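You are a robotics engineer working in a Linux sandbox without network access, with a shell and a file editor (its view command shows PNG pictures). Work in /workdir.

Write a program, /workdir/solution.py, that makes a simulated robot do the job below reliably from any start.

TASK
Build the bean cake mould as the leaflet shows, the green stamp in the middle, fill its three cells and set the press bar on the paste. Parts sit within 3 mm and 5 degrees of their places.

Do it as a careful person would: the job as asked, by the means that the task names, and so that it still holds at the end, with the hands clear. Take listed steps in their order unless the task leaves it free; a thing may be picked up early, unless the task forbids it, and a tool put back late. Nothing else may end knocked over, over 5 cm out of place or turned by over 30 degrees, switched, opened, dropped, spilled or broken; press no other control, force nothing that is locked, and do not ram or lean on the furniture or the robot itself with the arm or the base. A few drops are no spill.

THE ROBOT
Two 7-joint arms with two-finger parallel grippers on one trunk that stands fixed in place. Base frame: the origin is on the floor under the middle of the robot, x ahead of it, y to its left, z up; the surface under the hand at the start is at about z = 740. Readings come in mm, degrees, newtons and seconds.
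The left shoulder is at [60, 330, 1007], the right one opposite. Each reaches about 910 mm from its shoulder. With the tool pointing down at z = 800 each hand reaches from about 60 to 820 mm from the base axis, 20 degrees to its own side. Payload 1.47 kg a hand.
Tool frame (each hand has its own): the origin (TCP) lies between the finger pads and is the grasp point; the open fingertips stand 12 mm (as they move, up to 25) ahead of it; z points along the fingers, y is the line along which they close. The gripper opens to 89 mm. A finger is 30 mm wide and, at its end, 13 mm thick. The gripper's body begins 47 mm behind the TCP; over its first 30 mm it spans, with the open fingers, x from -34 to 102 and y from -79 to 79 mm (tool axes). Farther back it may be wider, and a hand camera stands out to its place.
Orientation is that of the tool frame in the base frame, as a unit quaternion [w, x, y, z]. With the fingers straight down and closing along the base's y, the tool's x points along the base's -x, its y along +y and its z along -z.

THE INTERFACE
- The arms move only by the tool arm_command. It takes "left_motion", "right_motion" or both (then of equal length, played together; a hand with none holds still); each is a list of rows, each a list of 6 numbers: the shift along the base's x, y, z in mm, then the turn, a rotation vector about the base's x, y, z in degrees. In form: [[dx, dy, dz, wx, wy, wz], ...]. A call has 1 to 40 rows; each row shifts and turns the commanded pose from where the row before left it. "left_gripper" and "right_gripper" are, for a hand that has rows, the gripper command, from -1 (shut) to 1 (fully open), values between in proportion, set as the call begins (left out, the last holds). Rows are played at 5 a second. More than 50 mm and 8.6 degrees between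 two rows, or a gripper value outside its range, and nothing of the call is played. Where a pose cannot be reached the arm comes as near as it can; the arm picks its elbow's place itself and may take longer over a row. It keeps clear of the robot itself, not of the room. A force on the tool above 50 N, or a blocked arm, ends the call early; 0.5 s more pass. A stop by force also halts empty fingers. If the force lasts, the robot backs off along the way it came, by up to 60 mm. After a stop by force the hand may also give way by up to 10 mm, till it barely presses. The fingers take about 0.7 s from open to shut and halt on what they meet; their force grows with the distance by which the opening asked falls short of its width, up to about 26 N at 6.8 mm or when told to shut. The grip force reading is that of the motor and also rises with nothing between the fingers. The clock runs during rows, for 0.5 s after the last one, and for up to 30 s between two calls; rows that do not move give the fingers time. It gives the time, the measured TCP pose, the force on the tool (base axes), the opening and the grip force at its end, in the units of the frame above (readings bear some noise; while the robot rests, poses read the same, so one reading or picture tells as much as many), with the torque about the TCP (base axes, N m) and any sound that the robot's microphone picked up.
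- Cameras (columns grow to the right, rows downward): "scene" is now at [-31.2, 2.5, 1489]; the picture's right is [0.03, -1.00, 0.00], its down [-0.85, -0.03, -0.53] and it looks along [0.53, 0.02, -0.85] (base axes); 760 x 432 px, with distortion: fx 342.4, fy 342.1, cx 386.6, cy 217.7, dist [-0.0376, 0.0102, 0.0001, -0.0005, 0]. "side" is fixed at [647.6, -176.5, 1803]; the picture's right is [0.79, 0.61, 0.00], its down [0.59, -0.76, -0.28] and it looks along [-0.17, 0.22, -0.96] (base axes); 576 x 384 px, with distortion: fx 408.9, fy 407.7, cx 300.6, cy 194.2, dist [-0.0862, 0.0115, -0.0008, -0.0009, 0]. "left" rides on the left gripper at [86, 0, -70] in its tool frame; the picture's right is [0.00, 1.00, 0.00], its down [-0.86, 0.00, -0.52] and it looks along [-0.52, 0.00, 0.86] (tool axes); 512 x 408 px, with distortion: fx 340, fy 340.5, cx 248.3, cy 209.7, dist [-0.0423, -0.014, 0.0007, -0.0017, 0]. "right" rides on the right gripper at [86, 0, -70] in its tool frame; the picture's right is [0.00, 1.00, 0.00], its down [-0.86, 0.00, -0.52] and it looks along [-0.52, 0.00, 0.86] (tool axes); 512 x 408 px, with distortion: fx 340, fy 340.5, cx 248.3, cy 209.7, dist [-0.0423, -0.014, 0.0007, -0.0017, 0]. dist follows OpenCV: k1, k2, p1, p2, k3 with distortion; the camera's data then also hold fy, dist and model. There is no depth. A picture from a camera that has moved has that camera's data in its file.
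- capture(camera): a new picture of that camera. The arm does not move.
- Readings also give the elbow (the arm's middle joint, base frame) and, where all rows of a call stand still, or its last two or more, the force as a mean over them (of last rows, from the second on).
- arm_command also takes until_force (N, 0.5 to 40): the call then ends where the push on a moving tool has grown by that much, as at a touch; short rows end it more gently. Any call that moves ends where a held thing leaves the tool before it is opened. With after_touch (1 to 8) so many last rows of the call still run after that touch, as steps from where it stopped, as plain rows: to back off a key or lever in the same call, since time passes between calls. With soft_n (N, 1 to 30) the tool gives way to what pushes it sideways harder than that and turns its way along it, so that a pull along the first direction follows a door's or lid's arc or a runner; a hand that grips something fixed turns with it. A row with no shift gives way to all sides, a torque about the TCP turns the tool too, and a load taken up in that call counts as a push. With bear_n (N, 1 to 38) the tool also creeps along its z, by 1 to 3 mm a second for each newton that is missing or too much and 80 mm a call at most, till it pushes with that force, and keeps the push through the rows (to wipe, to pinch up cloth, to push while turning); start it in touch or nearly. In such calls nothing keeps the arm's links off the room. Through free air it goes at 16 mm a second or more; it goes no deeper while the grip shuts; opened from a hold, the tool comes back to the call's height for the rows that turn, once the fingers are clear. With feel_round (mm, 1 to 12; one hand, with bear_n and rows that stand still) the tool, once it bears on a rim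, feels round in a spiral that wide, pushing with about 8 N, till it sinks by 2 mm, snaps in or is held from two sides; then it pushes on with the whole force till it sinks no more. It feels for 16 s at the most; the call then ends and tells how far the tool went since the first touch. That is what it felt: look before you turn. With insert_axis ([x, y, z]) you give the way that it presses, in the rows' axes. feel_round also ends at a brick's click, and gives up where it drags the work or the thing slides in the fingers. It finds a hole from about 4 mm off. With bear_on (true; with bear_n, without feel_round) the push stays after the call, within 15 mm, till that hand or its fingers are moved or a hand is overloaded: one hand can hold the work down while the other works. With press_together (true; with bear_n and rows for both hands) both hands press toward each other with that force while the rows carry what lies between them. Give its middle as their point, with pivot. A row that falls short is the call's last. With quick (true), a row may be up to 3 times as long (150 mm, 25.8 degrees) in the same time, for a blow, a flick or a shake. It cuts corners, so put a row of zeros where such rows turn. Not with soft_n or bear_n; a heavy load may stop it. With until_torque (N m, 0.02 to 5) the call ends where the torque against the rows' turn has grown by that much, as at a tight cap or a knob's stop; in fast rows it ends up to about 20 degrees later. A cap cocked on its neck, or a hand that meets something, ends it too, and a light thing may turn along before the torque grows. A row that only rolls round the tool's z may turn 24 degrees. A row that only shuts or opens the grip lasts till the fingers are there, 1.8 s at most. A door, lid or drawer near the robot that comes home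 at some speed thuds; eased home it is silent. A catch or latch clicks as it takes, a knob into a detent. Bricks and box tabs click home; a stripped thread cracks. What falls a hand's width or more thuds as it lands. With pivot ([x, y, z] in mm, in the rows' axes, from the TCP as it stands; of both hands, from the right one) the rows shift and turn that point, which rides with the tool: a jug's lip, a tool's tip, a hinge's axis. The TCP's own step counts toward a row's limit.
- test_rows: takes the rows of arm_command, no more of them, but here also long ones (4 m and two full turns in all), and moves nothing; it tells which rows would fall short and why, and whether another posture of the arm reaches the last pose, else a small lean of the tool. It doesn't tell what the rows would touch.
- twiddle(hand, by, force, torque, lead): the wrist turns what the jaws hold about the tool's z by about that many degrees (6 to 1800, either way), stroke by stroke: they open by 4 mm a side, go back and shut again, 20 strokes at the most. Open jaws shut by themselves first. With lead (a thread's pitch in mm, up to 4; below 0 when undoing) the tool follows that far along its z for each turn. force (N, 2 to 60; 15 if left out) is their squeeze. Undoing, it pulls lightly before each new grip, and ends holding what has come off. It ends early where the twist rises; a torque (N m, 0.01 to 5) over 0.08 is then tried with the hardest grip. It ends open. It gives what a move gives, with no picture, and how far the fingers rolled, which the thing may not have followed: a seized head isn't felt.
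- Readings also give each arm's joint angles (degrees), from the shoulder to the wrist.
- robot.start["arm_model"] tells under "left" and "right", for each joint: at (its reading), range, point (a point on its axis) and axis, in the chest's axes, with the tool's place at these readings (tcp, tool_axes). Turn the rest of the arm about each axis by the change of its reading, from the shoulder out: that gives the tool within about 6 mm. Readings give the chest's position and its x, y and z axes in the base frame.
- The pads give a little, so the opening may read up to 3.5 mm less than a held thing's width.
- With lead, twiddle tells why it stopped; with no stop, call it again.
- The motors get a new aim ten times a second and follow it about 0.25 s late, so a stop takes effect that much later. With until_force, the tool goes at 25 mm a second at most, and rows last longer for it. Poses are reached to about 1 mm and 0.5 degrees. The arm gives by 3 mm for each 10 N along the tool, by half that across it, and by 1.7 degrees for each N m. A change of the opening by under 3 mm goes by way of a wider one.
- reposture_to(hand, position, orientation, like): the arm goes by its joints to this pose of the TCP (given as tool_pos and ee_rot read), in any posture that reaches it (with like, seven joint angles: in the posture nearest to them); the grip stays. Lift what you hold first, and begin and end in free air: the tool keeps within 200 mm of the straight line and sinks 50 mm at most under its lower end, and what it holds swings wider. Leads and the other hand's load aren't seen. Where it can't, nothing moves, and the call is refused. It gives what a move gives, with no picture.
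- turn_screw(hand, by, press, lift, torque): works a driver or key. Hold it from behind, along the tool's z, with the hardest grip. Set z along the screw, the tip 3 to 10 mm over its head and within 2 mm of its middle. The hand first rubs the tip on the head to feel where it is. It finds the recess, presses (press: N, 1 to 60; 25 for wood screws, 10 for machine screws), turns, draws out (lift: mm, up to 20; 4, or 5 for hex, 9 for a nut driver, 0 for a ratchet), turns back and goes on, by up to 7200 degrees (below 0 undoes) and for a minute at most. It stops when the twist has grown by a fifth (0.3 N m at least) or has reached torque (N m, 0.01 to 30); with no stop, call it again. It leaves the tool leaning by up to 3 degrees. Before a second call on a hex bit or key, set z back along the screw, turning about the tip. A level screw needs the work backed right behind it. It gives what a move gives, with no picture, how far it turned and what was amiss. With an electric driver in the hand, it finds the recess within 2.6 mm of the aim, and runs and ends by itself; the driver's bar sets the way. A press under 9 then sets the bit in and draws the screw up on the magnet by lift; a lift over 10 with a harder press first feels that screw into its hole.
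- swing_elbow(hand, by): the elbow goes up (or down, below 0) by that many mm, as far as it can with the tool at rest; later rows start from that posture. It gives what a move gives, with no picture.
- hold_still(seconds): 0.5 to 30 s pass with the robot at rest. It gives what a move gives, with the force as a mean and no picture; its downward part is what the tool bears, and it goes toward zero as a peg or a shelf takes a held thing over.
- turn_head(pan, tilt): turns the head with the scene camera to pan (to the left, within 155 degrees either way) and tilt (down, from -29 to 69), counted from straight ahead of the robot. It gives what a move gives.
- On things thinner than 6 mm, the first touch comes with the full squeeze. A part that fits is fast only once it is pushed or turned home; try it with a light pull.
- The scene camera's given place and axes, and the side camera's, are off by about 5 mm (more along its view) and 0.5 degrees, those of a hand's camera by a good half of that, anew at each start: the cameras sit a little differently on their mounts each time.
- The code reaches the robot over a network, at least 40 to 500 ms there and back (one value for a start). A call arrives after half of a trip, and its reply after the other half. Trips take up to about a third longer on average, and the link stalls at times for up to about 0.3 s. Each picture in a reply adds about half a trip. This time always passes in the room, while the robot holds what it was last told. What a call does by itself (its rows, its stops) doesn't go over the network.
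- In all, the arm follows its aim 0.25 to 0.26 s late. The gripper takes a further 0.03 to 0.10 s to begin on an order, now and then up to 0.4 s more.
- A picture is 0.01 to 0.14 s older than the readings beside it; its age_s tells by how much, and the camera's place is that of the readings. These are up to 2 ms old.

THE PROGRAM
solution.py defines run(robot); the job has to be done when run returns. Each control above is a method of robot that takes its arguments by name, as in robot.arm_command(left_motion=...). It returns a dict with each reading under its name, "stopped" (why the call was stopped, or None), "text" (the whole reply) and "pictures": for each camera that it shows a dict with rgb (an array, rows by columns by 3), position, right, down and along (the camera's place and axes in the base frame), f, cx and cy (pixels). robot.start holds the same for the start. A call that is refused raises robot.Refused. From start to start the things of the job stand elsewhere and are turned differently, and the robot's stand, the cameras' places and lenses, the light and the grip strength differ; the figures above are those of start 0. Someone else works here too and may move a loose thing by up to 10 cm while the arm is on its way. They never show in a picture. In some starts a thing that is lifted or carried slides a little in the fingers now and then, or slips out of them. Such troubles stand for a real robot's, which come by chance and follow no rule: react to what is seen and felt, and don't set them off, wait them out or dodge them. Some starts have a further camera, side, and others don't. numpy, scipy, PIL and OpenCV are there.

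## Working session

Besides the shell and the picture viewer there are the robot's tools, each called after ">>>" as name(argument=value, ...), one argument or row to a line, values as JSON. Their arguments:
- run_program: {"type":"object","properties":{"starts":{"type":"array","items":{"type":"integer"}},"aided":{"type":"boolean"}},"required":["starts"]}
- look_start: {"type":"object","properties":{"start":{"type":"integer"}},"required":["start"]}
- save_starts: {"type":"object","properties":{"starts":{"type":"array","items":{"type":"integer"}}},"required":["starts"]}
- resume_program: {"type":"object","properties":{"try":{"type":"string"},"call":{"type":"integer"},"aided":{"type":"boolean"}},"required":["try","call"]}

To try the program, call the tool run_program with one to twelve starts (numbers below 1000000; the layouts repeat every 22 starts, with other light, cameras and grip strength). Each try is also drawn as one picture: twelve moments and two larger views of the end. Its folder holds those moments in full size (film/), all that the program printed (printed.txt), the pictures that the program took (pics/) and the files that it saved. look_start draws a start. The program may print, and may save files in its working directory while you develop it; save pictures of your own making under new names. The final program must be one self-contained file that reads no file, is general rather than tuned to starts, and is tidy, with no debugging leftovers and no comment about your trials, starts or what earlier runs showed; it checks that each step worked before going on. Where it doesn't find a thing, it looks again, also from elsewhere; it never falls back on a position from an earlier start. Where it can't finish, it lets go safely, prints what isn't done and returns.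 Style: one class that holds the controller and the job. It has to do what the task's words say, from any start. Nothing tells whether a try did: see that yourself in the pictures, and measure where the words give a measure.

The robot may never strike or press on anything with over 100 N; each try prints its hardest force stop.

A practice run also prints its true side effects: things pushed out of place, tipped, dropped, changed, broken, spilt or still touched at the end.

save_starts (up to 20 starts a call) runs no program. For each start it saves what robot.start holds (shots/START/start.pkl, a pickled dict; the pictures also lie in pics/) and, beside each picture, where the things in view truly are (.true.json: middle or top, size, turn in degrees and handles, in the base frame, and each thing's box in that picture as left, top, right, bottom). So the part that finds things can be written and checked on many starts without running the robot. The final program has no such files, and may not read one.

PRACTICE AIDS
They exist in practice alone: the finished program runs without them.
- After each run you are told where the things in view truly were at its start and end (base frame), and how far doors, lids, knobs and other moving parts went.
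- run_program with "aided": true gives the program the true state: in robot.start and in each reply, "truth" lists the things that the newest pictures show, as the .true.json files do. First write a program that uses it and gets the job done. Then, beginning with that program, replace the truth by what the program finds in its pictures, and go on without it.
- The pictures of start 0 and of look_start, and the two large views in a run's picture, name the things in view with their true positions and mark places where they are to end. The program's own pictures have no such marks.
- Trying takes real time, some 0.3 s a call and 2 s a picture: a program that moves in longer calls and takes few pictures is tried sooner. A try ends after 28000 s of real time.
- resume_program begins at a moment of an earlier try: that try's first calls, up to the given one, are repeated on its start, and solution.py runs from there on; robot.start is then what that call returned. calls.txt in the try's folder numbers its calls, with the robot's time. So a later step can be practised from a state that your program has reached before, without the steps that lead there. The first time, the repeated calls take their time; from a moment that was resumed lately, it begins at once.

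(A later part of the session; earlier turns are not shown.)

```bash
cd /workdir; cat src/c_robot.py | sed -n 1,430p
```

```text
# ---------------------------------------------------------------- the controller and the job

CAMERA = shift(86.2, 0, -69.2) @ spin(y=-31.1) @ spin(z=90)
TRAVEL_Z = TABLE_Z + 210
MEETING_Z = TABLE_Z + 240
HOVER = 60.0
LOW_THINGS = 40.0
CARRY_GAP = 20
STAND_OFF = 150.0
ROOM = 4.0
WORKPLACE = (-570, 640)  # to the right and left of the board; things beyond belong to other jobs
GIVE = (0.2, 0.2, 0.3)  # mm that the arm yields for each newton
LEANING = {"slat": (0, 0, 0, 3, 0, 0)}  # further spread of a seated part: a slat can lean in its notches
HEIGHT_DOUBT = {"slat": 4.0}  # a held slat shows only its top, so its height is less sure than that of other parts


class Unfinished(Exception):
    """The job cannot go on."""


class Setback(Exception):
    """A step did not work; the robot looks again and tries anew."""


def require(condition, reason):
    if not condition:
        raise Setback(reason)


def middle_of(part):
    return mapped(part.pose, SHAPES[part.kind].middle)


def feasible(jobs):
    return sorted((job for job in jobs if job.cost < np.inf), key=lambda job: job.cost)


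class MouldBuilder:
    def __init__(self, robot):
        self.robot = robot
        self.state = robot.start
        self.arms = robot.start["arm_model"]
        self.chest = shift(*robot.start["chest position"])
        self.aim = {hand: self.tool(hand) for hand in SIDE}
        self.mount = {camera: np.eye(4) for camera in ("left", "right", "scene")}
        self.offsets = {hand: [] for hand in SIDE}
        self.first_white = {}
        self.parked = set()
        self.board = None
        self.leaflet = None
        self.workplace = None
        self.loose = []
        self.homes = []
        self.last_seen = {}
        self.failed = []
        self.holder = None
        self.built = {}
        self.mould = SHAPES["board"]

    # ------------------------------------------------------------ moving

    def tool(self, hand):
        matrix = shift(*self.state[f"{hand}_tool_pos"])
        matrix[:3, :3] = Rotation.from_quat(np.roll(self.state[f"{hand}_ee_rot"], -1)).as_matrix()
        return matrix

    def opening(self, hand):
        return self.state[f"{hand}_opening"]

    def joints(self, hand):
        return np.array(self.state[f"{hand}_joint angles"])

    def posture(self, hand, target):
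        return arm_posture(self.arms[hand], inv(self.chest) @ target)

    def play(self, hand, path, opening=None, **guards):
        """Run the tool through the poses, a row each; False if the robot stopped on the way."""
        if opening is not None:
            guards[f"{hand}_gripper"] = float(np.clip(2 * opening / FULL_OPENING - 1, -1, 1))
        for first in range(0, len(path), 40):
            poses = [self.aim[hand]] + path[first:first + 40]
            self.state = self.robot.arm_command(**{f"{hand}_motion": rows_between(poses)}, **guards)
            self.aim[hand] = poses[-1]
            if self.state["stopped"] or "out of reach" in self.state["text"]:
                self.aim[hand] = nearest_on_path(poses, self.tool(hand))
                return False
        return True

    def move(self, hand, target, step=35.0, **options):
        return self.play(hand, straight_path(self.aim[hand], target, step), **options)

    def nudge(self, hand, x=0.0, y=0.0, z=0.0, **options):
        return self.move(hand, shift(x, y, z) @ self.aim[hand], **options)

    def set_opening(self, hand, opening):
        rows = 3 + int(abs(self.opening(hand) - opening) / 25)
        return self.play(hand, [self.aim[hand]] * rows, opening)

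    def reposture(self, hand, target, splits=1, angles=None):
        """Go through free air to a pose, in the posture with the elbow high; a way that is refused is halved."""
        angles = self.posture(hand, target) if angles is None else angles
        orientation = np.roll(Rotation.from_matrix(target[:3, :3]).as_quat(), 1)
        like = {} if angles is None else {"like": angles.tolist()}
        try:
            self.state = self.robot.reposture_to(hand=hand, position=target[:3, 3].tolist(),
                                                 orientation=orientation.tolist(), **like)
        except self.robot.Refused:
            if angles is None or not splits:
                return False
            middle = (angles + self.joints(hand)) / 2
            halfway = arm_forward(self.arms[hand], middle)[0]
            halfway[:3, 3] = (self.aim[hand] + target)[:3, 3] / 2
            return (self.reposture(hand, halfway, splits - 1, middle)
                    and self.reposture(hand, target, splits - 1, angles))
        arrived = norm(self.tool(hand)[:3, 3] - target[:3, 3]) < 3 and not self.state["stopped"]
        self.aim[hand] = target if arrived else self.tool(hand)
        return arrived

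    def way_up(self, hand, start, height):
        """Poses from the start up to a height, as straight as the arm's reach allows."""
        inward = unit((self.chest[:3, 3] + (60, 330 * SIDE[hand], 0) - start[:3, 3]) * (1, 1, 0))
        way = [start]
        while way[-1][2, 3] < height - 1:
            above = shift(z=min(30, height - way[-1][2, 3])) @ way[-1]
            choices = (shift(*distance * inward) @ above for distance in range(0, 80, 10))
            way.append(next((one for one in choices if self.posture(hand, one) is not None), above))
        return way

    def back_from_leaflet(self, tool):
        return tool if self.board is None else shift(min(0.0, self.board[0, 3] + 80 - tool[0, 3])) @ tool

    def travel(self, hand, target, opening=None):
        """Take the empty hand over everything on the table to a pose, the other hand out of its way."""
        if hand in self.parked:
            self.park("left" if hand == "right" else "right")
        self.parked.discard(hand)
        ways = [self.way_up(hand, end, TRAVEL_Z) for end in (self.aim[hand], target)]
        way_out, way_in = (way + [self.back_from_leaflet(way[-1])] for way in ways)
        way_in.reverse()
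        if not (self.play(hand, path_through(way_out)) and self.reposture(hand, way_in[0])):
            return False
        return self.play(hand, path_through(way_in) or [target], opening)

    def park(self, hand):
        if hand not in self.parked:
            self.travel(hand, tool_pose((300, 520 * SIDE[hand], TABLE_Z + 300), 90 * SIDE[hand]))
            self.parked.add(hand)

    # ------------------------------------------------------------ looking

    def look(self, camera):
        picture = self.robot.capture(camera=camera)["pictures"][camera]
        given = shift(*picture["position"])
        given[:3, :3] = Rotation.from_matrix(np.array([picture[k] for k in ("right", "down", "along")]).T).as_matrix()
        view = SimpleNamespace(rgb=picture["rgb"].astype(np.float32), given=given, pose=given @ self.mount[camera],
                               focal=np.array([picture["f"], picture.get("fy", picture["f"])]),
                               centre=np.array([picture["cx"], picture["cy"]]),
                               distortion=[float(k) for k in picture.get("dist", (0, 0, 0, 0))[:4]],
                               tool=given @ inv(CAMERA), hand=[])
        if camera in SIDE:
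            self.offsets[camera].append(mapped(inv(view.tool), self.state[f"{camera}_tool_pos"]))
            view.tool = view.tool @ shift(*np.median(self.offsets[camera], axis=0))  # mounts differ a little
            view.hand = [(view.tool, finger_boxes(self.opening(camera)), 1.0)]
        view.white = white_of(view.rgb, self.first_white.get(camera))
        self.first_white.setdefault(camera, view.white)
        distance = (given[2, 3] - TABLE_Z - 15) / max(0.5, -given[2, 2])
        view.maps = colour_maps(view.rgb, view.white, view.focal[0] / max(distance, 100))
        return view

    def look_from(self, hand, point, distance, heading, lean=0.0):
        """A picture of a point, in a list, from the first of some like poses that the arm reaches."""
        for (nearer, more_lean), turn in product(((1.0, 0), (0.92, 10), (0.85, 20), (0.8, 30)), (0, 25)):
            turned = tool_pose(point, heading + turn * SIDE[hand], lean + more_lean)
            target = turned @ CAMERA @ shift(z=-distance * nearer) @ inv(CAMERA)
            target[:3, 3] -= turned[:3, :3] @ CAMERA[:3, 3]
            clear = self.clearance(hand_shape(FULL_OPENING), target) > 25 and target[2, 3] > TABLE_Z + POST_TOP + 35
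            if clear and self.posture(hand, target) is not None and self.travel(hand, target, FULL_OPENING):
                return [self.look(hand)]
        return []

    def things(self, but=None):
        """Shape and pose of all that is known to stand on the table."""
        things = [(self.mould, self.board), (LEAFLET, self.leaflet)]
        things += [(SHAPES[part.kind], part.pose) for part in self.loose if part is not but]
        return [(shape, where) for shape, where in things if where is not None]

    def solids(self, but=None):
        return [(where, shape.boxes, -20.0 if shape is LEAFLET else 0.5) for shape, where in self.things(but)]

    def clearance(self, shape, where, but=None):
        return min([mapped(where, shape.points)[:, 2].min() - TABLE_Z + 3]
                   + [gap_between(shape, where, *thing) for thing in self.things(but)])

    def find_board(self):
        shape = SHAPES["board"]
        for pan, tilt in ((None, None), (0, 58), (25, 50), (-25, 50)):
            if pan is not None:
                self.state = self.robot.turn_head(pan=pan, tilt=tilt)
            view = self.look("scene")
            fields = colour_fields([view], "wood")
            poses = table_poses([view], fields, shape, box((200, 850), 450, (TABLE_Z, TABLE_Z)), 10)
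            for self.board in best_poses([view], fields, shape, poses, 1, 50, 0.6):
                return view
        raise Unfinished("the board was not found")

    def calibrate(self, hand):
        """Find how the hand's camera sits and where the board is, from four views of it that agree."""
        def unpack(values):
            return pose(values[:3], values[3:6]), self.board @ pose(values[6:9], values[9:])

        def misfit(values):
            mount, board = unpack(values)
            errors = [twist_of(inv(board) @ given @ mount @ local) / np.repeat([0.4, 0.15], 3) for given, local in seen]
            return np.r_[np.ravel(errors), values[:6] / (2, 2, 4, 0.4, 0.4, 0.4), values[8:11] / (0.5, 0.1, 0.1)]

        seen = []
        outlooks = [(280, -5, 0), (290, 90, -15), (290, -100, 10), (270, 20, 10), (300, 180, -20)]
        for distance, heading, lean in 4 * outlooks:
            middle = self.board[:3, 3] + (0, 0, BOARD_TOP)
            for view in self.look_from(hand, middle, distance, SIDE[hand] * heading, lean):
                where, support = self.fit_board([view], (10, 10, 10, 2, 2, 3), (21, 105))
                if support > 0.7:
                    seen = seen[-3:] + [(view.given, inv(view.pose) @ where)]
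                    self.board = shift(*where[:2, 3], TABLE_Z) @ spin(z=yaw_of(where))
            if len(seen) == 4:
                fit = least_squares(misfit, np.zeros(12), loss="soft_l1")
                if np.abs(fit.fun).max() < 4:
                    self.mount[hand], self.board = unpack(fit.x)
                    return
        raise Unfinished(f"the {hand} camera did not find the board")

    def fit_board(self, views, spread, spans, solids=()):
        """The board's pose and support, searched ever wider round its last place."""
        where, support = None, 0.0
        for span in spans:
            guess = self.board
            if span > 30:
                poses = grid_poses(guess, guess, steps(span, 7), steps(span, 7), 0, 0, 0, steps(30, 3))
                guess, = best_poses(views, colour_fields(views, "wood"), self.mould, poses, 1, 50, -1)
            where, support = fit_near(views, self.mould, guess, solids, min(span, 21), 4, spread)
            if support > 0.6:
                break
        return where, support

    def missing(self, kind):
        open_seats = [seat for index, seat in enumerate(SEATS) if seat.kind == kind and index not in self.built]
        return len(open_seats) + (kind == "tray") - sum(part.kind == kind for part in self.loose)

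    def note(self, kind, where):
        self.loose.append(SimpleNamespace(kind=kind, pose=where))

    def forget(self, part):
        self.loose = [other for other in self.loose if other is not part]

    def collect(self, views, zone):
        """Note the parts not yet known that stand upright in a zone of the table."""
        for kind in ("press bar", "rail", "slat", "tray", "paste", "red stamp", "green stamp", "black stamp"):
            if views and self.missing(kind) > 0:
                found = find_parts(views, kind, zone, self.solids(), self.missing(kind))
                for where in filter(self.in_workplace, found):
                    self.note(kind, where)

    def in_workplace(self, where):
        return self.workplace[0] < where[1, 3] < self.workplace[1]

    def near_front_edge(self, where):
        return where[0, 3] < self.board[0, 3] - 30

    def survey(self):
        """Find the board, the leaflet and the parts that lie round them."""
        for hand in SIDE:
            self.park(hand)
        behind, beside = [self.find_board()], []
        for hand, side in SIDE.items():
            self.calibrate(hand)
            middle = self.board[:3, 3] + (0, 0, 15)
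            behind += self.look_from(hand, middle + (170, 0, 0), 380, -10 * side)
            self.leaflet = find_leaflet(behind, self.board)
            beside += self.look_from(hand, middle + (20, 310 * side, 0), 420, 15 * side, -12)
            beside += self.look_from(hand, middle + (190, 290 * side, 0), 400, 35 * side)
        self.workplace = self.board[1, 3] + WORKPLACE
        self.collect(behind[1:] + beside, box((-200, 380), 560, 0) + (*self.board[:2, 3], TABLE_Z))
        self.homes = [copy(part) for part in self.loose if part.kind != "tray" and part.pose[2, 3] < TABLE_Z + 2.5]

    def look_round(self, point):
        """Pictures of a place from three sides; the board is measured anew if it is near."""
        hand, views = "left" if point[1] > 0 else "right", []
        for distance, heading, lean in ((300, 0, 0), (300, 90, -10), (300, -90, 0), (280, 45, 10), (280, 135, -25)):
            if len(views) < 3:
                views += self.look_from(hand, (*point[:2], TABLE_Z + 30), distance, heading * SIDE[hand], lean)
        if views and norm((point - self.board[:3, 3])[:2]) < 200:
            where, support = self.fit_board(views, (5, 5, 0.3, 0.05, 0.05, 3), (7, 105))
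            self.board = where if support > 0.5 else self.board
        return views

    def seek(self, kind, last, views):
        """Note a part that lies in any way round a pose; a doubtful find is looked at from above itself."""
        shape = SHAPES[kind]
        for look_closer in (True, False):
            last = find_fallen(views, shape, last, self.things()) if views else None
            if last is None or not self.in_workplace(last):
                return
            if confirmed(views, shape, last, self.solids()):
                return self.note(kind, last)
            if look_closer:
                views = self.look_round(mapped(last, shape.middle))

    def look_again(self, point):
        """Check the loose parts round a place; seek those that have fallen over or are no longer where they were."""
        views = self.look_round(point)
        near = [part for part in self.loose if norm((part.pose[:3, 3] - point)[:2]) < 120]
        lost = [part for part in near if views and (tilt_of(part.pose) > 5 or not self.refind(part, views, 4))]
        for part in lost:
            self.forget(part)
        for part in lost:
            self.last_seen[part.kind] = part.pose[:3, 3]
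            self.seek(part.kind, part.pose, views)

    def search(self, kind):
        """Look for a missing part round its last place, then all over the table; yields after each place."""
        places = [self.board[:3, 3] + (x, y, 0) for x, y in product((0, 200), (300, -300, 0, 480, -480))]
        if kind in self.last_seen:
            places[:0] = [self.last_seen[kind] + (x, y, 0) for x, y in ((130, 0), (0, 140), (0, -140), (-100, 0))]
        for x, y, _ in places:
            y = np.clip(y, self.workplace[0] + 80, self.workplace[1] - 80)
            views = self.look_round(np.array([x, y, TABLE_Z]))
            self.collect(views, box(170, 170, 0) + (x, y, TABLE_Z))
            if self.missing(kind) > 0:
                self.seek(kind, shift(x, y, TABLE_Z), views)
            yield False

    # ------------------------------------------------------------ planning

    def failures(self, part):
        """The tool's poses in the trips that have failed from where a part lies."""
        return [tool for place, tool in self.failed if norm(place - middle_of(part)) < 15]

    def effort(self, part, hand, grip, target=None):
        """The cost of taking a part, or of setting it at a target, and the wrist's roll there.

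        The cost is infinite without reach or room.
        """
        cost = 0.0
        if target is None:
            tool, shape, rise = part.pose @ grip.take, hand_shape(grip.opening), HOVER
            poses = [tool @ shift(z=-back) for back in (0, 15, 35, HOVER)]
            poses += [shift(z=40) @ poses[0], shift(z=40) @ poses[-1]]
            cost += grip.cost + max(0.0, -SIDE[hand] * part.pose[1, 3]) / 5
            cost += 10 * abs(tool[0, 0]) * self.near_front_edge(part.pose)  # best a finger between part and edge
            for old in self.failures(part):
                cost += 15 * abs(tool[:3, 1] @ old[:3, 1]) * (tool[:3, 2] @ old[:3, 2]) ** 8
        else:
            tool, shape, rise = target @ grip.hold, hand_shape(grip.release), 85
            poses = [shift(z=up) @ tool for up in (0, 15, 35, HOVER)]
        angles = self.posture(hand, tool) if tool[2, 2] < -0.45 else None
        if angles is None or self.posture(hand, shift(z=rise) @ tool) is None:
            return np.inf, 0.0
        room = ROOM
        for one in poses:
            room = min(room, self.clearance(shape, one, part))
            if room < 0.5:
                return np.inf, 0.0
        return cost + abs(angles[2]) / 5 + max(0, 55 - angles[3]) / 3 + 5 * (ROOM - room), angles[6]

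    def plan(self, part, seat, best):
        """The handiest way to take a part and seat it, if it is better than the best so far."""
        for grip, hand in product(sorted(GRIPS[part.kind], key=lambda one: one.cost), SIDE):
            if grip.cost + max(0.0, -SIDE[hand] * part.pose[1, 3]) / 5 < best.cost:
                taking, roll = self.effort(part, hand, grip)
                for place in seat.places if taking < best.cost else ():
                    setting, end_roll = self.effort(part, hand, grip, self.board @ place)
                    cost = taking + setting + abs(roll - end_roll) / 20
                    if cost < best.cost:
                        best = make_job(part, hand, grip, cost, place, seat.sink)
        return best

    def plan_rescue(self, part, seat):
        """For a part that cannot be seated as it lies: to set it down upright, or to pass it to the other hand."""
        takes = feasible(make_job(part, hand, grip, self.effort(part, hand, grip)[0])
                         for grip, hand in product(ANY_GRIPS[part.kind], SIDE))
        for job in takes:
            if job.grip.hold[2, 2] < -0.8 and self.free_place(job) is not None:
                return job
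        seats = feasible(make_job(part, hand, grip, grip.cost + self.effort(part, hand, grip, self.board @ place)[0],
                                  place, seat.sink)
                         for grip, hand, place in product(GRIPS[part.kind], SIDE, seat.places)
                         if takes and not grip.tilts)
        for helper, job in sorted(product(takes, seats), key=lambda pair: pair[0].cost + pair[1].cost):
            job.meeting = self.meeting(helper, job) if helper.hand != job.hand else None
            if job.meeting is not None:
                job.helper = helper
                return job
        return None

    def plan_drag(self, part):
        """For a part that is hard to grip as it lies: to draw it to more open ground beside the board."""
        def drawback(move):
            end = middle_of(part) + move
            gaps = [min(gap_between(shape, shift(*share * move) @ part.pose, *thing) for thing in self.things(part))
                    for share in np.linspace(0, 1, 9)]
            tried = sum(norm(place - end) < 30 for place, _ in self.failed)
            free = min(gaps) > min(gaps[0], 0) - 2
            return norm(end - handy) / 5 - min(gaps[-1], 30) + 20 * tried if free else np.inf

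        shape, hand = SHAPES[part.kind], "left" if part.pose[1, 3] > 0 else "right"
        handy = self.board[:3, 3] + (80, 250 * SIDE[hand], 0)
        moves = [length * spin(z=turn)[:3, 0] for length, turn in product((40, 80), range(0, 360, 20))]
        rated = sorted(zip(map(drawback, moves), moves), key=lambda one: one[0])
        presses = feasible(make_job(part, hand, grip, self.effort(part, hand, grip)[0])
                           for grip in press_grips(shape, part.pose))
        for move, job in product([move for cost, move in rated[:8] if cost < np.inf], presses):
            on_the_way = (shift(*share * move) @ part.pose for share in (1, 0.5))
            if all(self.effort(part, hand, job.grip, where)[0] < np.inf for where in on_the_way):
                job.drag = move
                return job
        return None

    def meeting(self, helper, job):
        """A pose over the board at which the part can pass from the helper's hand to the other, or None."""
        first, second = (hand_shape(one.grip.opening) for one in (helper, job))
        for back, other_back in ((0, 0), (20, 0), (0, 20), (45, 0), (0, 45)):
            if gap_between(first, helper.grip.hold @ shift(z=-back), second, job.grip.hold @ shift(z=-other_back)) < 4:
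                return None
        across = unit(helper.grip.hold[:3, 2] - job.grip.hold[:3, 2])
        facing_pose = np.eye(4)
        facing_pose[:3, :3] = Rotation.align_vectors([(0, -SIDE[helper.hand], 0)], [across])[0].as_matrix()
        best, least = None, np.inf
        for turn in range(0, 360, 20):
```

```bash
cd /workdir; cat src/c_robot.py | sed -n 430,845p
```

```text
        for turn in range(0, 360, 20):
            where = shift(*self.board[:2, 3], MEETING_Z) @ spin(y=turn) @ facing_pose
            postures = [self.posture(one.hand, where @ one.grip.hold @ shift(z=-back))
                        for one in (helper, job) for back in (0, STAND_OFF)]
            if all(angles is not None for angles in postures):
                strain = np.abs(np.array(postures)[:, [2, 4, 6]] * (2, 1, 1)).max()
                if strain < least and min(self.clearance(first, where @ one.grip.hold) for one in (helper, job)) > 20:
                    best, least = where, strain
        return best

    def free_place(self, job):
        """A pose for the held part, upright, at a free place of the table where a part stood before; or None."""
        part = job.part
        homes = sorted(self.homes, key=lambda home: home.kind != part.kind)
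        for home, turn in product(homes, (0, 180, 90, 270, 45, 225, 135, 315)):
            target = shift(*home.pose[:2, 3], TABLE_Z) @ spin(z=yaw_of(home.pose) + turn)
            if (self.clearance(SHAPES[part.kind], shift(z=10) @ target, part) > 10
                    and self.effort(part, job.hand, job.grip, target)[0] < 20):
                return target
        return None

    # ------------------------------------------------------------ taking a part

    def refind(self, part, views, span):
        """Measure a loose part anew; False if it is no longer near its place."""
        where, support = fit_near(views, SHAPES[part.kind], part.pose, self.solids(part), span, 6)
        found = support > (0.52 if len(views) == 1 else 0.62)
        part.pose = where if found else part.pose
        return found

    def take(self, job):
        """Grip a loose part where it lies."""
        part = job.part
        above = part.pose @ job.grip.take @ shift(z=-HOVER)
        require(self.travel(job.hand, above, job.grip.opening), "the hand did not get there")
        self.grasp(job)
        job.origin = part.pose
        self.forget(part)

    def grasp(self, job):
        """Bring the open fingers round the part, looking again on the way, and close them."""
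        hand, part, grip = job.hand, job.part, job.grip
        for back, span in ((25, 8), (0, 3), (0, 3), (0, 3)):
            require(job.helper or self.refind(part, [self.look(hand)], span), "it is no longer there")
            target = part.pose @ grip.take @ shift(z=-back)
            if (np.abs(twist_of(inv(target) @ self.tool(hand))) < (1.5, 1, 1.2, 1.5, 2, 1)).all():
                break
            miss = (self.aim[hand] - self.tool(hand))[:3, 3]
            if not self.move(hand, shift(*miss / 2) @ target, until_force=5):
                require(back == 0 and norm((self.tool(hand) - target)[:3, 3]) < 2.2, "the hand met something")
                self.move(hand, self.tool(hand) @ shift(z=-1))
                break
        self.set_opening(hand, grip.width - (4.5 if part.kind == "paste" else 9))
        require(self.holds(job), "the fingers missed it")
        if not grip.tilts:
            job.held[[0, 2], 3] = (inv(self.tool(hand)) @ part.pose)[[0, 2], 3]
        self.holder = job

    def hand_over(self, job):
        """The helper takes the part as it lies and holds it out; the job's hand takes it by its upper side."""
        helper, hand = job.helper, job.hand
        self.take(helper)
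        self.carry(helper, job.meeting)
        self.measure_held(helper)
        self.move(helper.hand, job.meeting @ inv(helper.held), 15)
        self.measure_held(helper)
        job.part.pose, job.origin = self.tool(helper.hand) @ helper.held, None
        self.parked.discard(hand)
        tool = job.part.pose @ job.grip.take
        require(self.reposture(hand, tool @ shift(z=-STAND_OFF), splits=2)
                and self.move(hand, tool @ shift(z=-HOVER), opening=job.grip.opening), "the hand did not get there")
        self.measure_held(helper)
        job.part.pose = self.tool(helper.hand) @ helper.held
        self.grasp(job)
        self.withdraw(helper, STAND_OFF)
        self.park(helper.hand)

    def drag(self, job):
        """Press lightly on a part with the shut fingers and draw it along."""
        hand, part = job.hand, job.part
        touch = part.pose @ job.grip.take
        require(self.travel(hand, touch @ shift(z=-HOVER), 0), "the hand did not get there")
        require(self.move(hand, shift(z=10) @ touch, until_force=4), "the hand met something")
        require(not self.nudge(hand, z=-30, step=3, until_force=2), "it is no longer there")
        self.nudge(hand, *job.drag, step=5, bear_n=3, insert_axis=[0, 0, -1])
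        self.aim[hand] = self.tool(hand)
        self.failed.append((middle_of(part), touch))
        part.pose = shift(*(self.aim[hand] - touch)[:2, 3]) @ part.pose
        self.nudge(hand, z=HOVER, step=15)

    def withdraw(self, job, distance):
        self.set_opening(job.hand, max(job.grip.opening, self.opening(job.hand)))
        self.move(job.hand, self.aim[job.hand] @ shift(z=-distance), 15)

    def holds(self, job):
        return -3.8 < self.opening(job.hand) - job.grip.width < 3

    def route(self, hand, points, heights, stations, wait=0.0):
        """Poses along the stations (tool poses), as low as the points that ride with the tool allow.

        After waiting for a share of the way, the tool turns as it would if the joints went straight to their goal.
        """
        arm, now, goal = self.arms[hand], self.joints(hand), self.posture(hand, stations[-1])
        places = np.array([one[:3, 3] for one in stations])
        lengths = np.cumsum([0] + [norm(span) + 1e-6 for span in np.diff(places, axis=0)])
        count = int(max(lengths[-1] / 15, 0 if goal is None else np.abs(goal - now).max() / 6 / (1 - wait))) + 2
        turn, poses = turn_of(inv(stations[0]) @ stations[-1]), []
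        for share in np.linspace(0, 1, count):
            turned = max(0.0, (share - wait) / (1 - wait))
            by_joints = goal is not None and 0 < turned < 1
            one = arm_forward(arm, now + turned * (goal - now))[0] if by_joints else stations[0] @ spin(*turned * turn)
            one[:3, 3] = [np.interp(share * lengths[-1], lengths, column) for column in places.T]
            riding = mapped(one, points)
            one[2, 3] += max(0.0, np.max(np.maximum(heights(riding), TABLE_Z + LOW_THINGS) + CARRY_GAP - riding[:, 2]))
            poses.append(one)
        needed = np.array([one[2, 3] for one in poses])
        for index, one in enumerate(poses):
            one[2, 3] = np.max(needed - 14 * np.abs(np.arange(count) - index))
        return poses

    def way_off_table(self, job, height):
        """Poses that lift the held part to a height; from the table's front edge they lead inward if there is room."""
        def free(tool):
            return min(self.clearance(SHAPES[job.part.kind], tool @ job.held),
                       self.clearance(hand_shape(job.grip.release), tool)) > 5

        way = self.way_up(job.hand, self.aim[job.hand], height)
        for inward in (40, 20) if len(way) > 1 and self.near_front_edge(way[0]) else ():
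            slant = [shift(z=10) @ way[0], shift(inward) @ way[-1]]
            if self.posture(job.hand, slant[1]) is not None and all(map(free, path_through(slant, 10))):
                return way[:1] + slant
        return way

    def carry(self, job, target):
        """Lift the held part, take it by the lowest route over the other things and stop above a target pose."""
        def risk(poses):
            return sum((one[2, 3] - TABLE_Z) ** 2 + 50000 * (self.posture(hand, one) is None) for one in poses)

        hand, start, end = job.hand, self.aim[job.hand], target @ inv(job.held)
        points = np.r_[mapped(job.held, SHAPES[job.part.kind].points), hand_shape(job.grip.release).points]
        heights = height_map(self.things(), self.board[:3, 3], CARRY_GAP)
        lifted = self.way_off_table(job, self.route(hand, points, heights, [start, start])[0][2, 3])
        behind_post = self.board @ shift(np.sign((inv(self.board) @ start)[0, 3]) * POST_X, -85, start[2, 3] - TABLE_Z)
        back = self.back_from_leaflet(lifted[-1])
        detours = ([], [back], [shift(y=70 * np.sign(start[1, 3] - self.board[1, 3])) @ back], [behind_post])
        route = min((self.route(hand, points, heights, [lifted[-1], *detour, end], wait)
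                     for detour, wait in product(detours, (0.0, 0.35))), key=risk)
        require(self.play(hand, path_through(lifted + route[:1], 15)) and self.holds(job), "it was not lifted")
        rows = rows_between(route[::-(len(route) // 40 + 1)][::-1])
        if "short" in self.robot.test_rows(**{f"{hand}_motion": rows})["text"]:
            level = max(TABLE_Z + POST_TOP + 120, *(one[2, 3] + 50 for one in route))
            if self.play(hand, path_through(self.way_up(hand, self.aim[hand], level), 15)):
                if self.reposture(hand, shift(z=level - route[-1][2, 3]) @ route[-1]):
                    route = route[-1:]
        arrived = self.play(hand, path_through([self.aim[hand]] + route, 25))
        require(arrived and self.holds(job), "it was not carried over")

    def put_down(self, job):
        """Take the held part to a free place, upright, or else back to where it was."""
        require(self.holds(job), "it slipped out")
        target = self.free_place(job)
        target = job.origin if target is None else target
        if target is not None:
            self.carry(job, target)
            self.measure_held(job)
            self.move(job.hand, shift(z=10) @ target @ inv(job.held), 15, until_force=4)

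    def lower(self, job):
        """Lower the held part until it rests on something."""
        lowest = mapped(self.tool(job.hand) @ job.held, SHAPES[job.part.kind].points)[:, 2].min()
        if self.holds(job):
            self.nudge(job.hand, z=TABLE_Z - 4 - lowest, step=3, until_force=4)

    # ------------------------------------------------------------ seating a part

    def measure_held(self, job):
        """Find how the part sits in the hand: as before, or slid downward, or else in any way. Gives the picture."""
        require(self.holds(job), "it slipped out")
        view, shape = self.look(job.hand), SHAPES[job.part.kind]
        guess, mould = view.tool @ job.held, [(self.board, self.mould.boxes, -0.5)]
        plumb = view.tool @ spin(y=np.degrees(np.arctan2(-view.tool[2, 0], -view.tool[2, 2])))
        fits = [fit_edges([view], shape, guess, plumb, (0.2, 0.5, 3, 0.1, 0.3, 0.3), mould, reaches)
                for reaches in ((1.0, 0.8, 0.5, 0.5), (2.5, 1.5, 0.8, 0.5, 0.5))]
        if likeliest(fits, guess)[1] < 0.72:
            fits += [fit_edges([view], shape, slid, plumb, (3, 0.5, 3, 0.1, 3, 0.3), mould, (2.5, 1.5, 0.8, 0.5))
                     for slid in grid_poses(guess, plumb, steps(8, 4), 0, (0, 4, 8), 0, steps(8, 8), 0)]
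        where, support = likeliest(fits, guess)
        if support > 0.7:
            job.held = inv(view.tool) @ where
        return view

    def measure(self, job):
        """Find in one picture how the part sits in the hand and where the board is."""
        view = self.measure_held(job)
        require(self.follow_board(view, SHAPES[job.part.kind], view.tool @ job.held), "the board is not where it was")

    def follow_board(self, view, shape, where):
        """Measure the board in a picture that also shows a part; False if it is not found."""
        part, spread = [(where, shape.boxes, 1.0)], (1, 1, 0.3, 0.05, 0.05, 0.3)
        board, support = fit_edges([view], self.mould, self.board, self.board, spread, part, (3, 1.5, 0.8, 0.5, 0.5))
        if support < 0.5:
            board, support = self.fit_board([view], (5, 5, 0.3, 0.05, 0.05, 3), (7, 21, 105), part)
        if support >= 0.5:
            self.board = board
        return support >= 0.5

    def seat_error(self, job):
        return twist_of(inv(self.board @ job.seat) @ self.tool(job.hand) @ job.held)

    def bring(self, job, height, step=15):
        """Move the held part to a height over its seat, allowing for how the arm misses its aim."""
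        hand = job.hand
        target = shift(*job.miss[:2]) @ self.board @ job.seat @ shift(z=height) @ inv(job.held)
        if self.move(hand, target, step, until_force=6):
            job.miss += 0.6 * ((self.aim[hand] - self.tool(hand))[:3, 3] - job.miss)
        require(self.holds(job), "it slipped out")

    def insert(self, job):
        """Lower the held part into its seat under a force guard; after a near miss feel round, else aim anew."""
        hand, paste = job.hand, job.part.kind == "paste"
        job.miss = (self.aim[hand] - self.tool(hand))[:3, 3]
        self.measure(job)
        self.bring(job, job.sink + 15)
        self.measure(job)
        for _ in range(4):
            self.bring(job, job.sink + 3)
            self.measure(job)
            self.bring(job, job.sink + 1)
            self.bring(job, -3, step=3)
            self.measure(job)
            if self.seat_error(job)[2] > 1.5 and norm(self.seat_error(job)[:2]) < 2 and not paste:
                self.feel_in(hand)
                self.measure(job)
            if self.seat_error(job)[2] < HEIGHT_DOUBT.get(job.part.kind, 2.2):
                return self.centre(job) if paste else None
        raise Setback("it does not go in")

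    def feel_in(self, hand):
        """Feel for the seat, then give way to the load that is left, so that nothing springs on letting go."""
        self.play(hand, [self.aim[hand]] * 5, bear_n=6, feel_round=3, insert_axis=[0, 0, -1])
        self.nudge(hand, *np.multiply(self.state[f"{hand}_wrist_force"], GIVE))
        self.aim[hand] = self.tool(hand)

    def centre(self, job):
        """Set a block down again until it lies in the middle of its wide cell."""
        for _ in range(5):
            if norm(self.seat_error(job)[:2]) < 1.0:
                break
            self.nudge(job.hand, z=self.tool(job.hand)[2, 3] - self.aim[job.hand][2, 3] + 2)
            self.bring(job, 2)
            self.bring(job, -1, step=2)

    def release(self, job):
        job.part.pose = self.tool(job.hand) @ job.held
        self.loose.append(job.part)
        self.holder = None
        self.set_opening(job.hand, job.grip.release)
        self.nudge(job.hand, z=HOVER, step=15)

    def check_seat(self, job):
        """Measure the part that was let go, at the height that the arm felt."""
        shape, view = SHAPES[job.part.kind], self.look(job.hand)
        require(self.follow_board(view, shape, job.part.pose), "the board is not where it was")
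        seat = self.board @ job.seat
        slips = (0, -3, 3) if job.part.kind == "paste" else 0
        guesses = grid_poses(seat, seat, slips, slips, 0, 0, 0, 0)
        spread = np.maximum((2, 2, 0.1, 0.1, 0.1, 2), LEANING.get(job.part.kind, 0))
        where, support = best_fit([view], shape, guesses, spread, self.solids(job.part), (2.5, 1.5, 0.8, 0.5))
        require(support > 0.52, "it is not seen in its seat")
        job.part.pose = where

    def seated(self, seat, where, slack=0.0):
        """The pose on the board of a part that sits in a seat; None if it does not."""
        for place in seat.places:
            error = twist_of(inv(self.board @ place) @ where)
            if norm(error[:2]) < seat.play + slack and abs(error[2]) < 2 + slack and norm(error[3:]) < 3 + slack:
                return place @ shift(*error[:2]) @ spin(z=error[5])
        return None

    def record(self, index, place):
        """Note a seat as built, with its part's pose on the board, or as open."""
        self.built = {i: at for i, at in {**self.built, index: place}.items() if at is not None}
        self.mould = joined_shape(SHAPES["board"], [(SHAPES[SEATS[i].kind], at) for i, at in self.built.items()])

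    def accept(self, index):
        """Whether a seat is built; it counts as built once a part is seen to sit in it."""
        for part in self.loose:
            place = self.seated(SEATS[index], part.pose) if part.kind == SEATS[index].kind else None
            if place is not None:
                self.forget(part)
                self.record(index, place)
        return index in self.built

    def inspect(self, index, views):
        """Count a seat as open again if its part has plainly left it."""
        seat, place = SEATS[index], self.built[index]
        self.record(index, None)
        spread = np.maximum(RESTING, LEANING.get(seat.kind, 0))
        where, support = fit_near(views, SHAPES[seat.kind], self.board @ place, self.solids(), 4, 6, spread)
        if support < 0.35:
            self.seek(seat.kind, self.board @ place, views)
        elif support > 0.7 and self.seated(seat, where, slack=0.6) is None:
            self.note(seat.kind, where)
        else:
            self.record(index, place)

    # ------------------------------------------------------------ the job

    def on_board(self, part):
        points = mapped(inv(self.board) @ part.pose, SHAPES[part.kind].points)
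        return box_distance(np.array([box(150, 80, 200)]), points) < 0

    def choose(self, seat):
        """The next trip for a seat. A part on the board comes first; one that no hand can take is sought anew."""
        for searched_everywhere in chain([False], self.search(seat.kind), [True]):
            if self.missing(seat.kind) > 0 and not searched_everywhere:
                continue
            parts = sorted((part for part in self.loose if part.kind == seat.kind), key=lambda part: part.pose[0, 3])
            parts, job = [part for part in parts if self.on_board(part)] or parts, make_job()
            for part in parts:
                job = self.plan(part, seat, job)
            if job.part:
                return job
            for part in parts:
                job = self.plan_rescue(part, seat) or self.plan_drag(part)
                if job:
                    return job
                self.forget(part)
        raise Unfinished(f"no {seat.kind} was found that a hand can take")

    def let_go(self):
        """Set down whatever a hand holds, at a free place if it can get there."""
        if self.holder:
            with suppress(Setback):
                self.put_down(self.holder)
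            self.lower(self.holder)
            self.release(self.holder)

    def recover(self, job):
        """Free the hands after a setback and find out where the part is."""
        holder = self.holder
        for one in (job, job.helper):
            if one and one is not holder and one.hand not in self.parked:
                self.withdraw(one, STAND_OFF if holder else 35)
                if holder:
                    self.park(one.hand)
        self.let_go()
        self.look_again(middle_of(job.part))

    def work(self, job):
        if job.seat is not None:
            (self.hand_over if job.helper else self.take)(job)
            self.carry(job, self.board @ job.seat)
            self.insert(job)
            self.release(job)
            return self.check_seat(job)
        if job.drag is not None:
            self.drag(job)
        else:
            self.take(job)
            self.put_down(job)
            self.lower(job)
            self.release(job)
        self.look_again(middle_of(job.part))

    def attempt(self, seat):
        """One trip for a seat; False after a setback. A part that has twice defeated the hand is shifted first."""
        job = self.choose(seat)
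        if len(self.failures(job.part)) % 3 == 2:
            job = self.plan_drag(job.part) or job
        trip = middle_of(job.part), job.part.pose @ (job.helper or job).grip.take
        try:
            self.work(job)
        except Setback as setback:
            print(f"The {job.part.kind} is tried again: {setback}.")
            self.failed.append(trip)
            self.recover(job)
            return False
        return True

    def review(self):
        """Look over the uppermost layer of what is built."""
        layer = next(layer for layer in LAYERS if max(self.built) in layer)
        views = self.look_round(self.board[:3, 3])
        for index in layer:
            if views and index in self.built:
                self.inspect(index, views)

    def build(self):
        """Work on the first open seat until none is left; review after each layer and after each setback."""
        attempts = [0] * len(SEATS)
        while len(self.built) < len(SEATS):
            index = min(set(range(len(SEATS))) - set(self.built))
            attempts[index] += 1
            if attempts[index] > 14:
                raise Unfinished(f"the {SEATS[index].kind} could not be seated")
            smooth = self.accept(index) or self.attempt(SEATS[index])
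            layer_done = self.accept(index) and any(set(self.built) == set(range(layer.stop)) for layer in LAYERS)
            if layer_done or (self.built and not smooth and not any(map(self.on_board, self.loose))):
                self.review()

    def run(self):
        try:
            self.survey()
            self.build()
        except (Unfinished, self.robot.Refused) as reason:
            open_seats = ", ".join(seat.kind for index, seat in enumerate(SEATS) if index not in self.built)
            print(f"Stopped because {reason}. Not seated: {open_seats}.")
            with suppress(self.robot.Refused):
                self.let_go()
        for hand in SIDE:
            self.park(hand)


def run(robot):
    MouldBuilder(robot).run()
```

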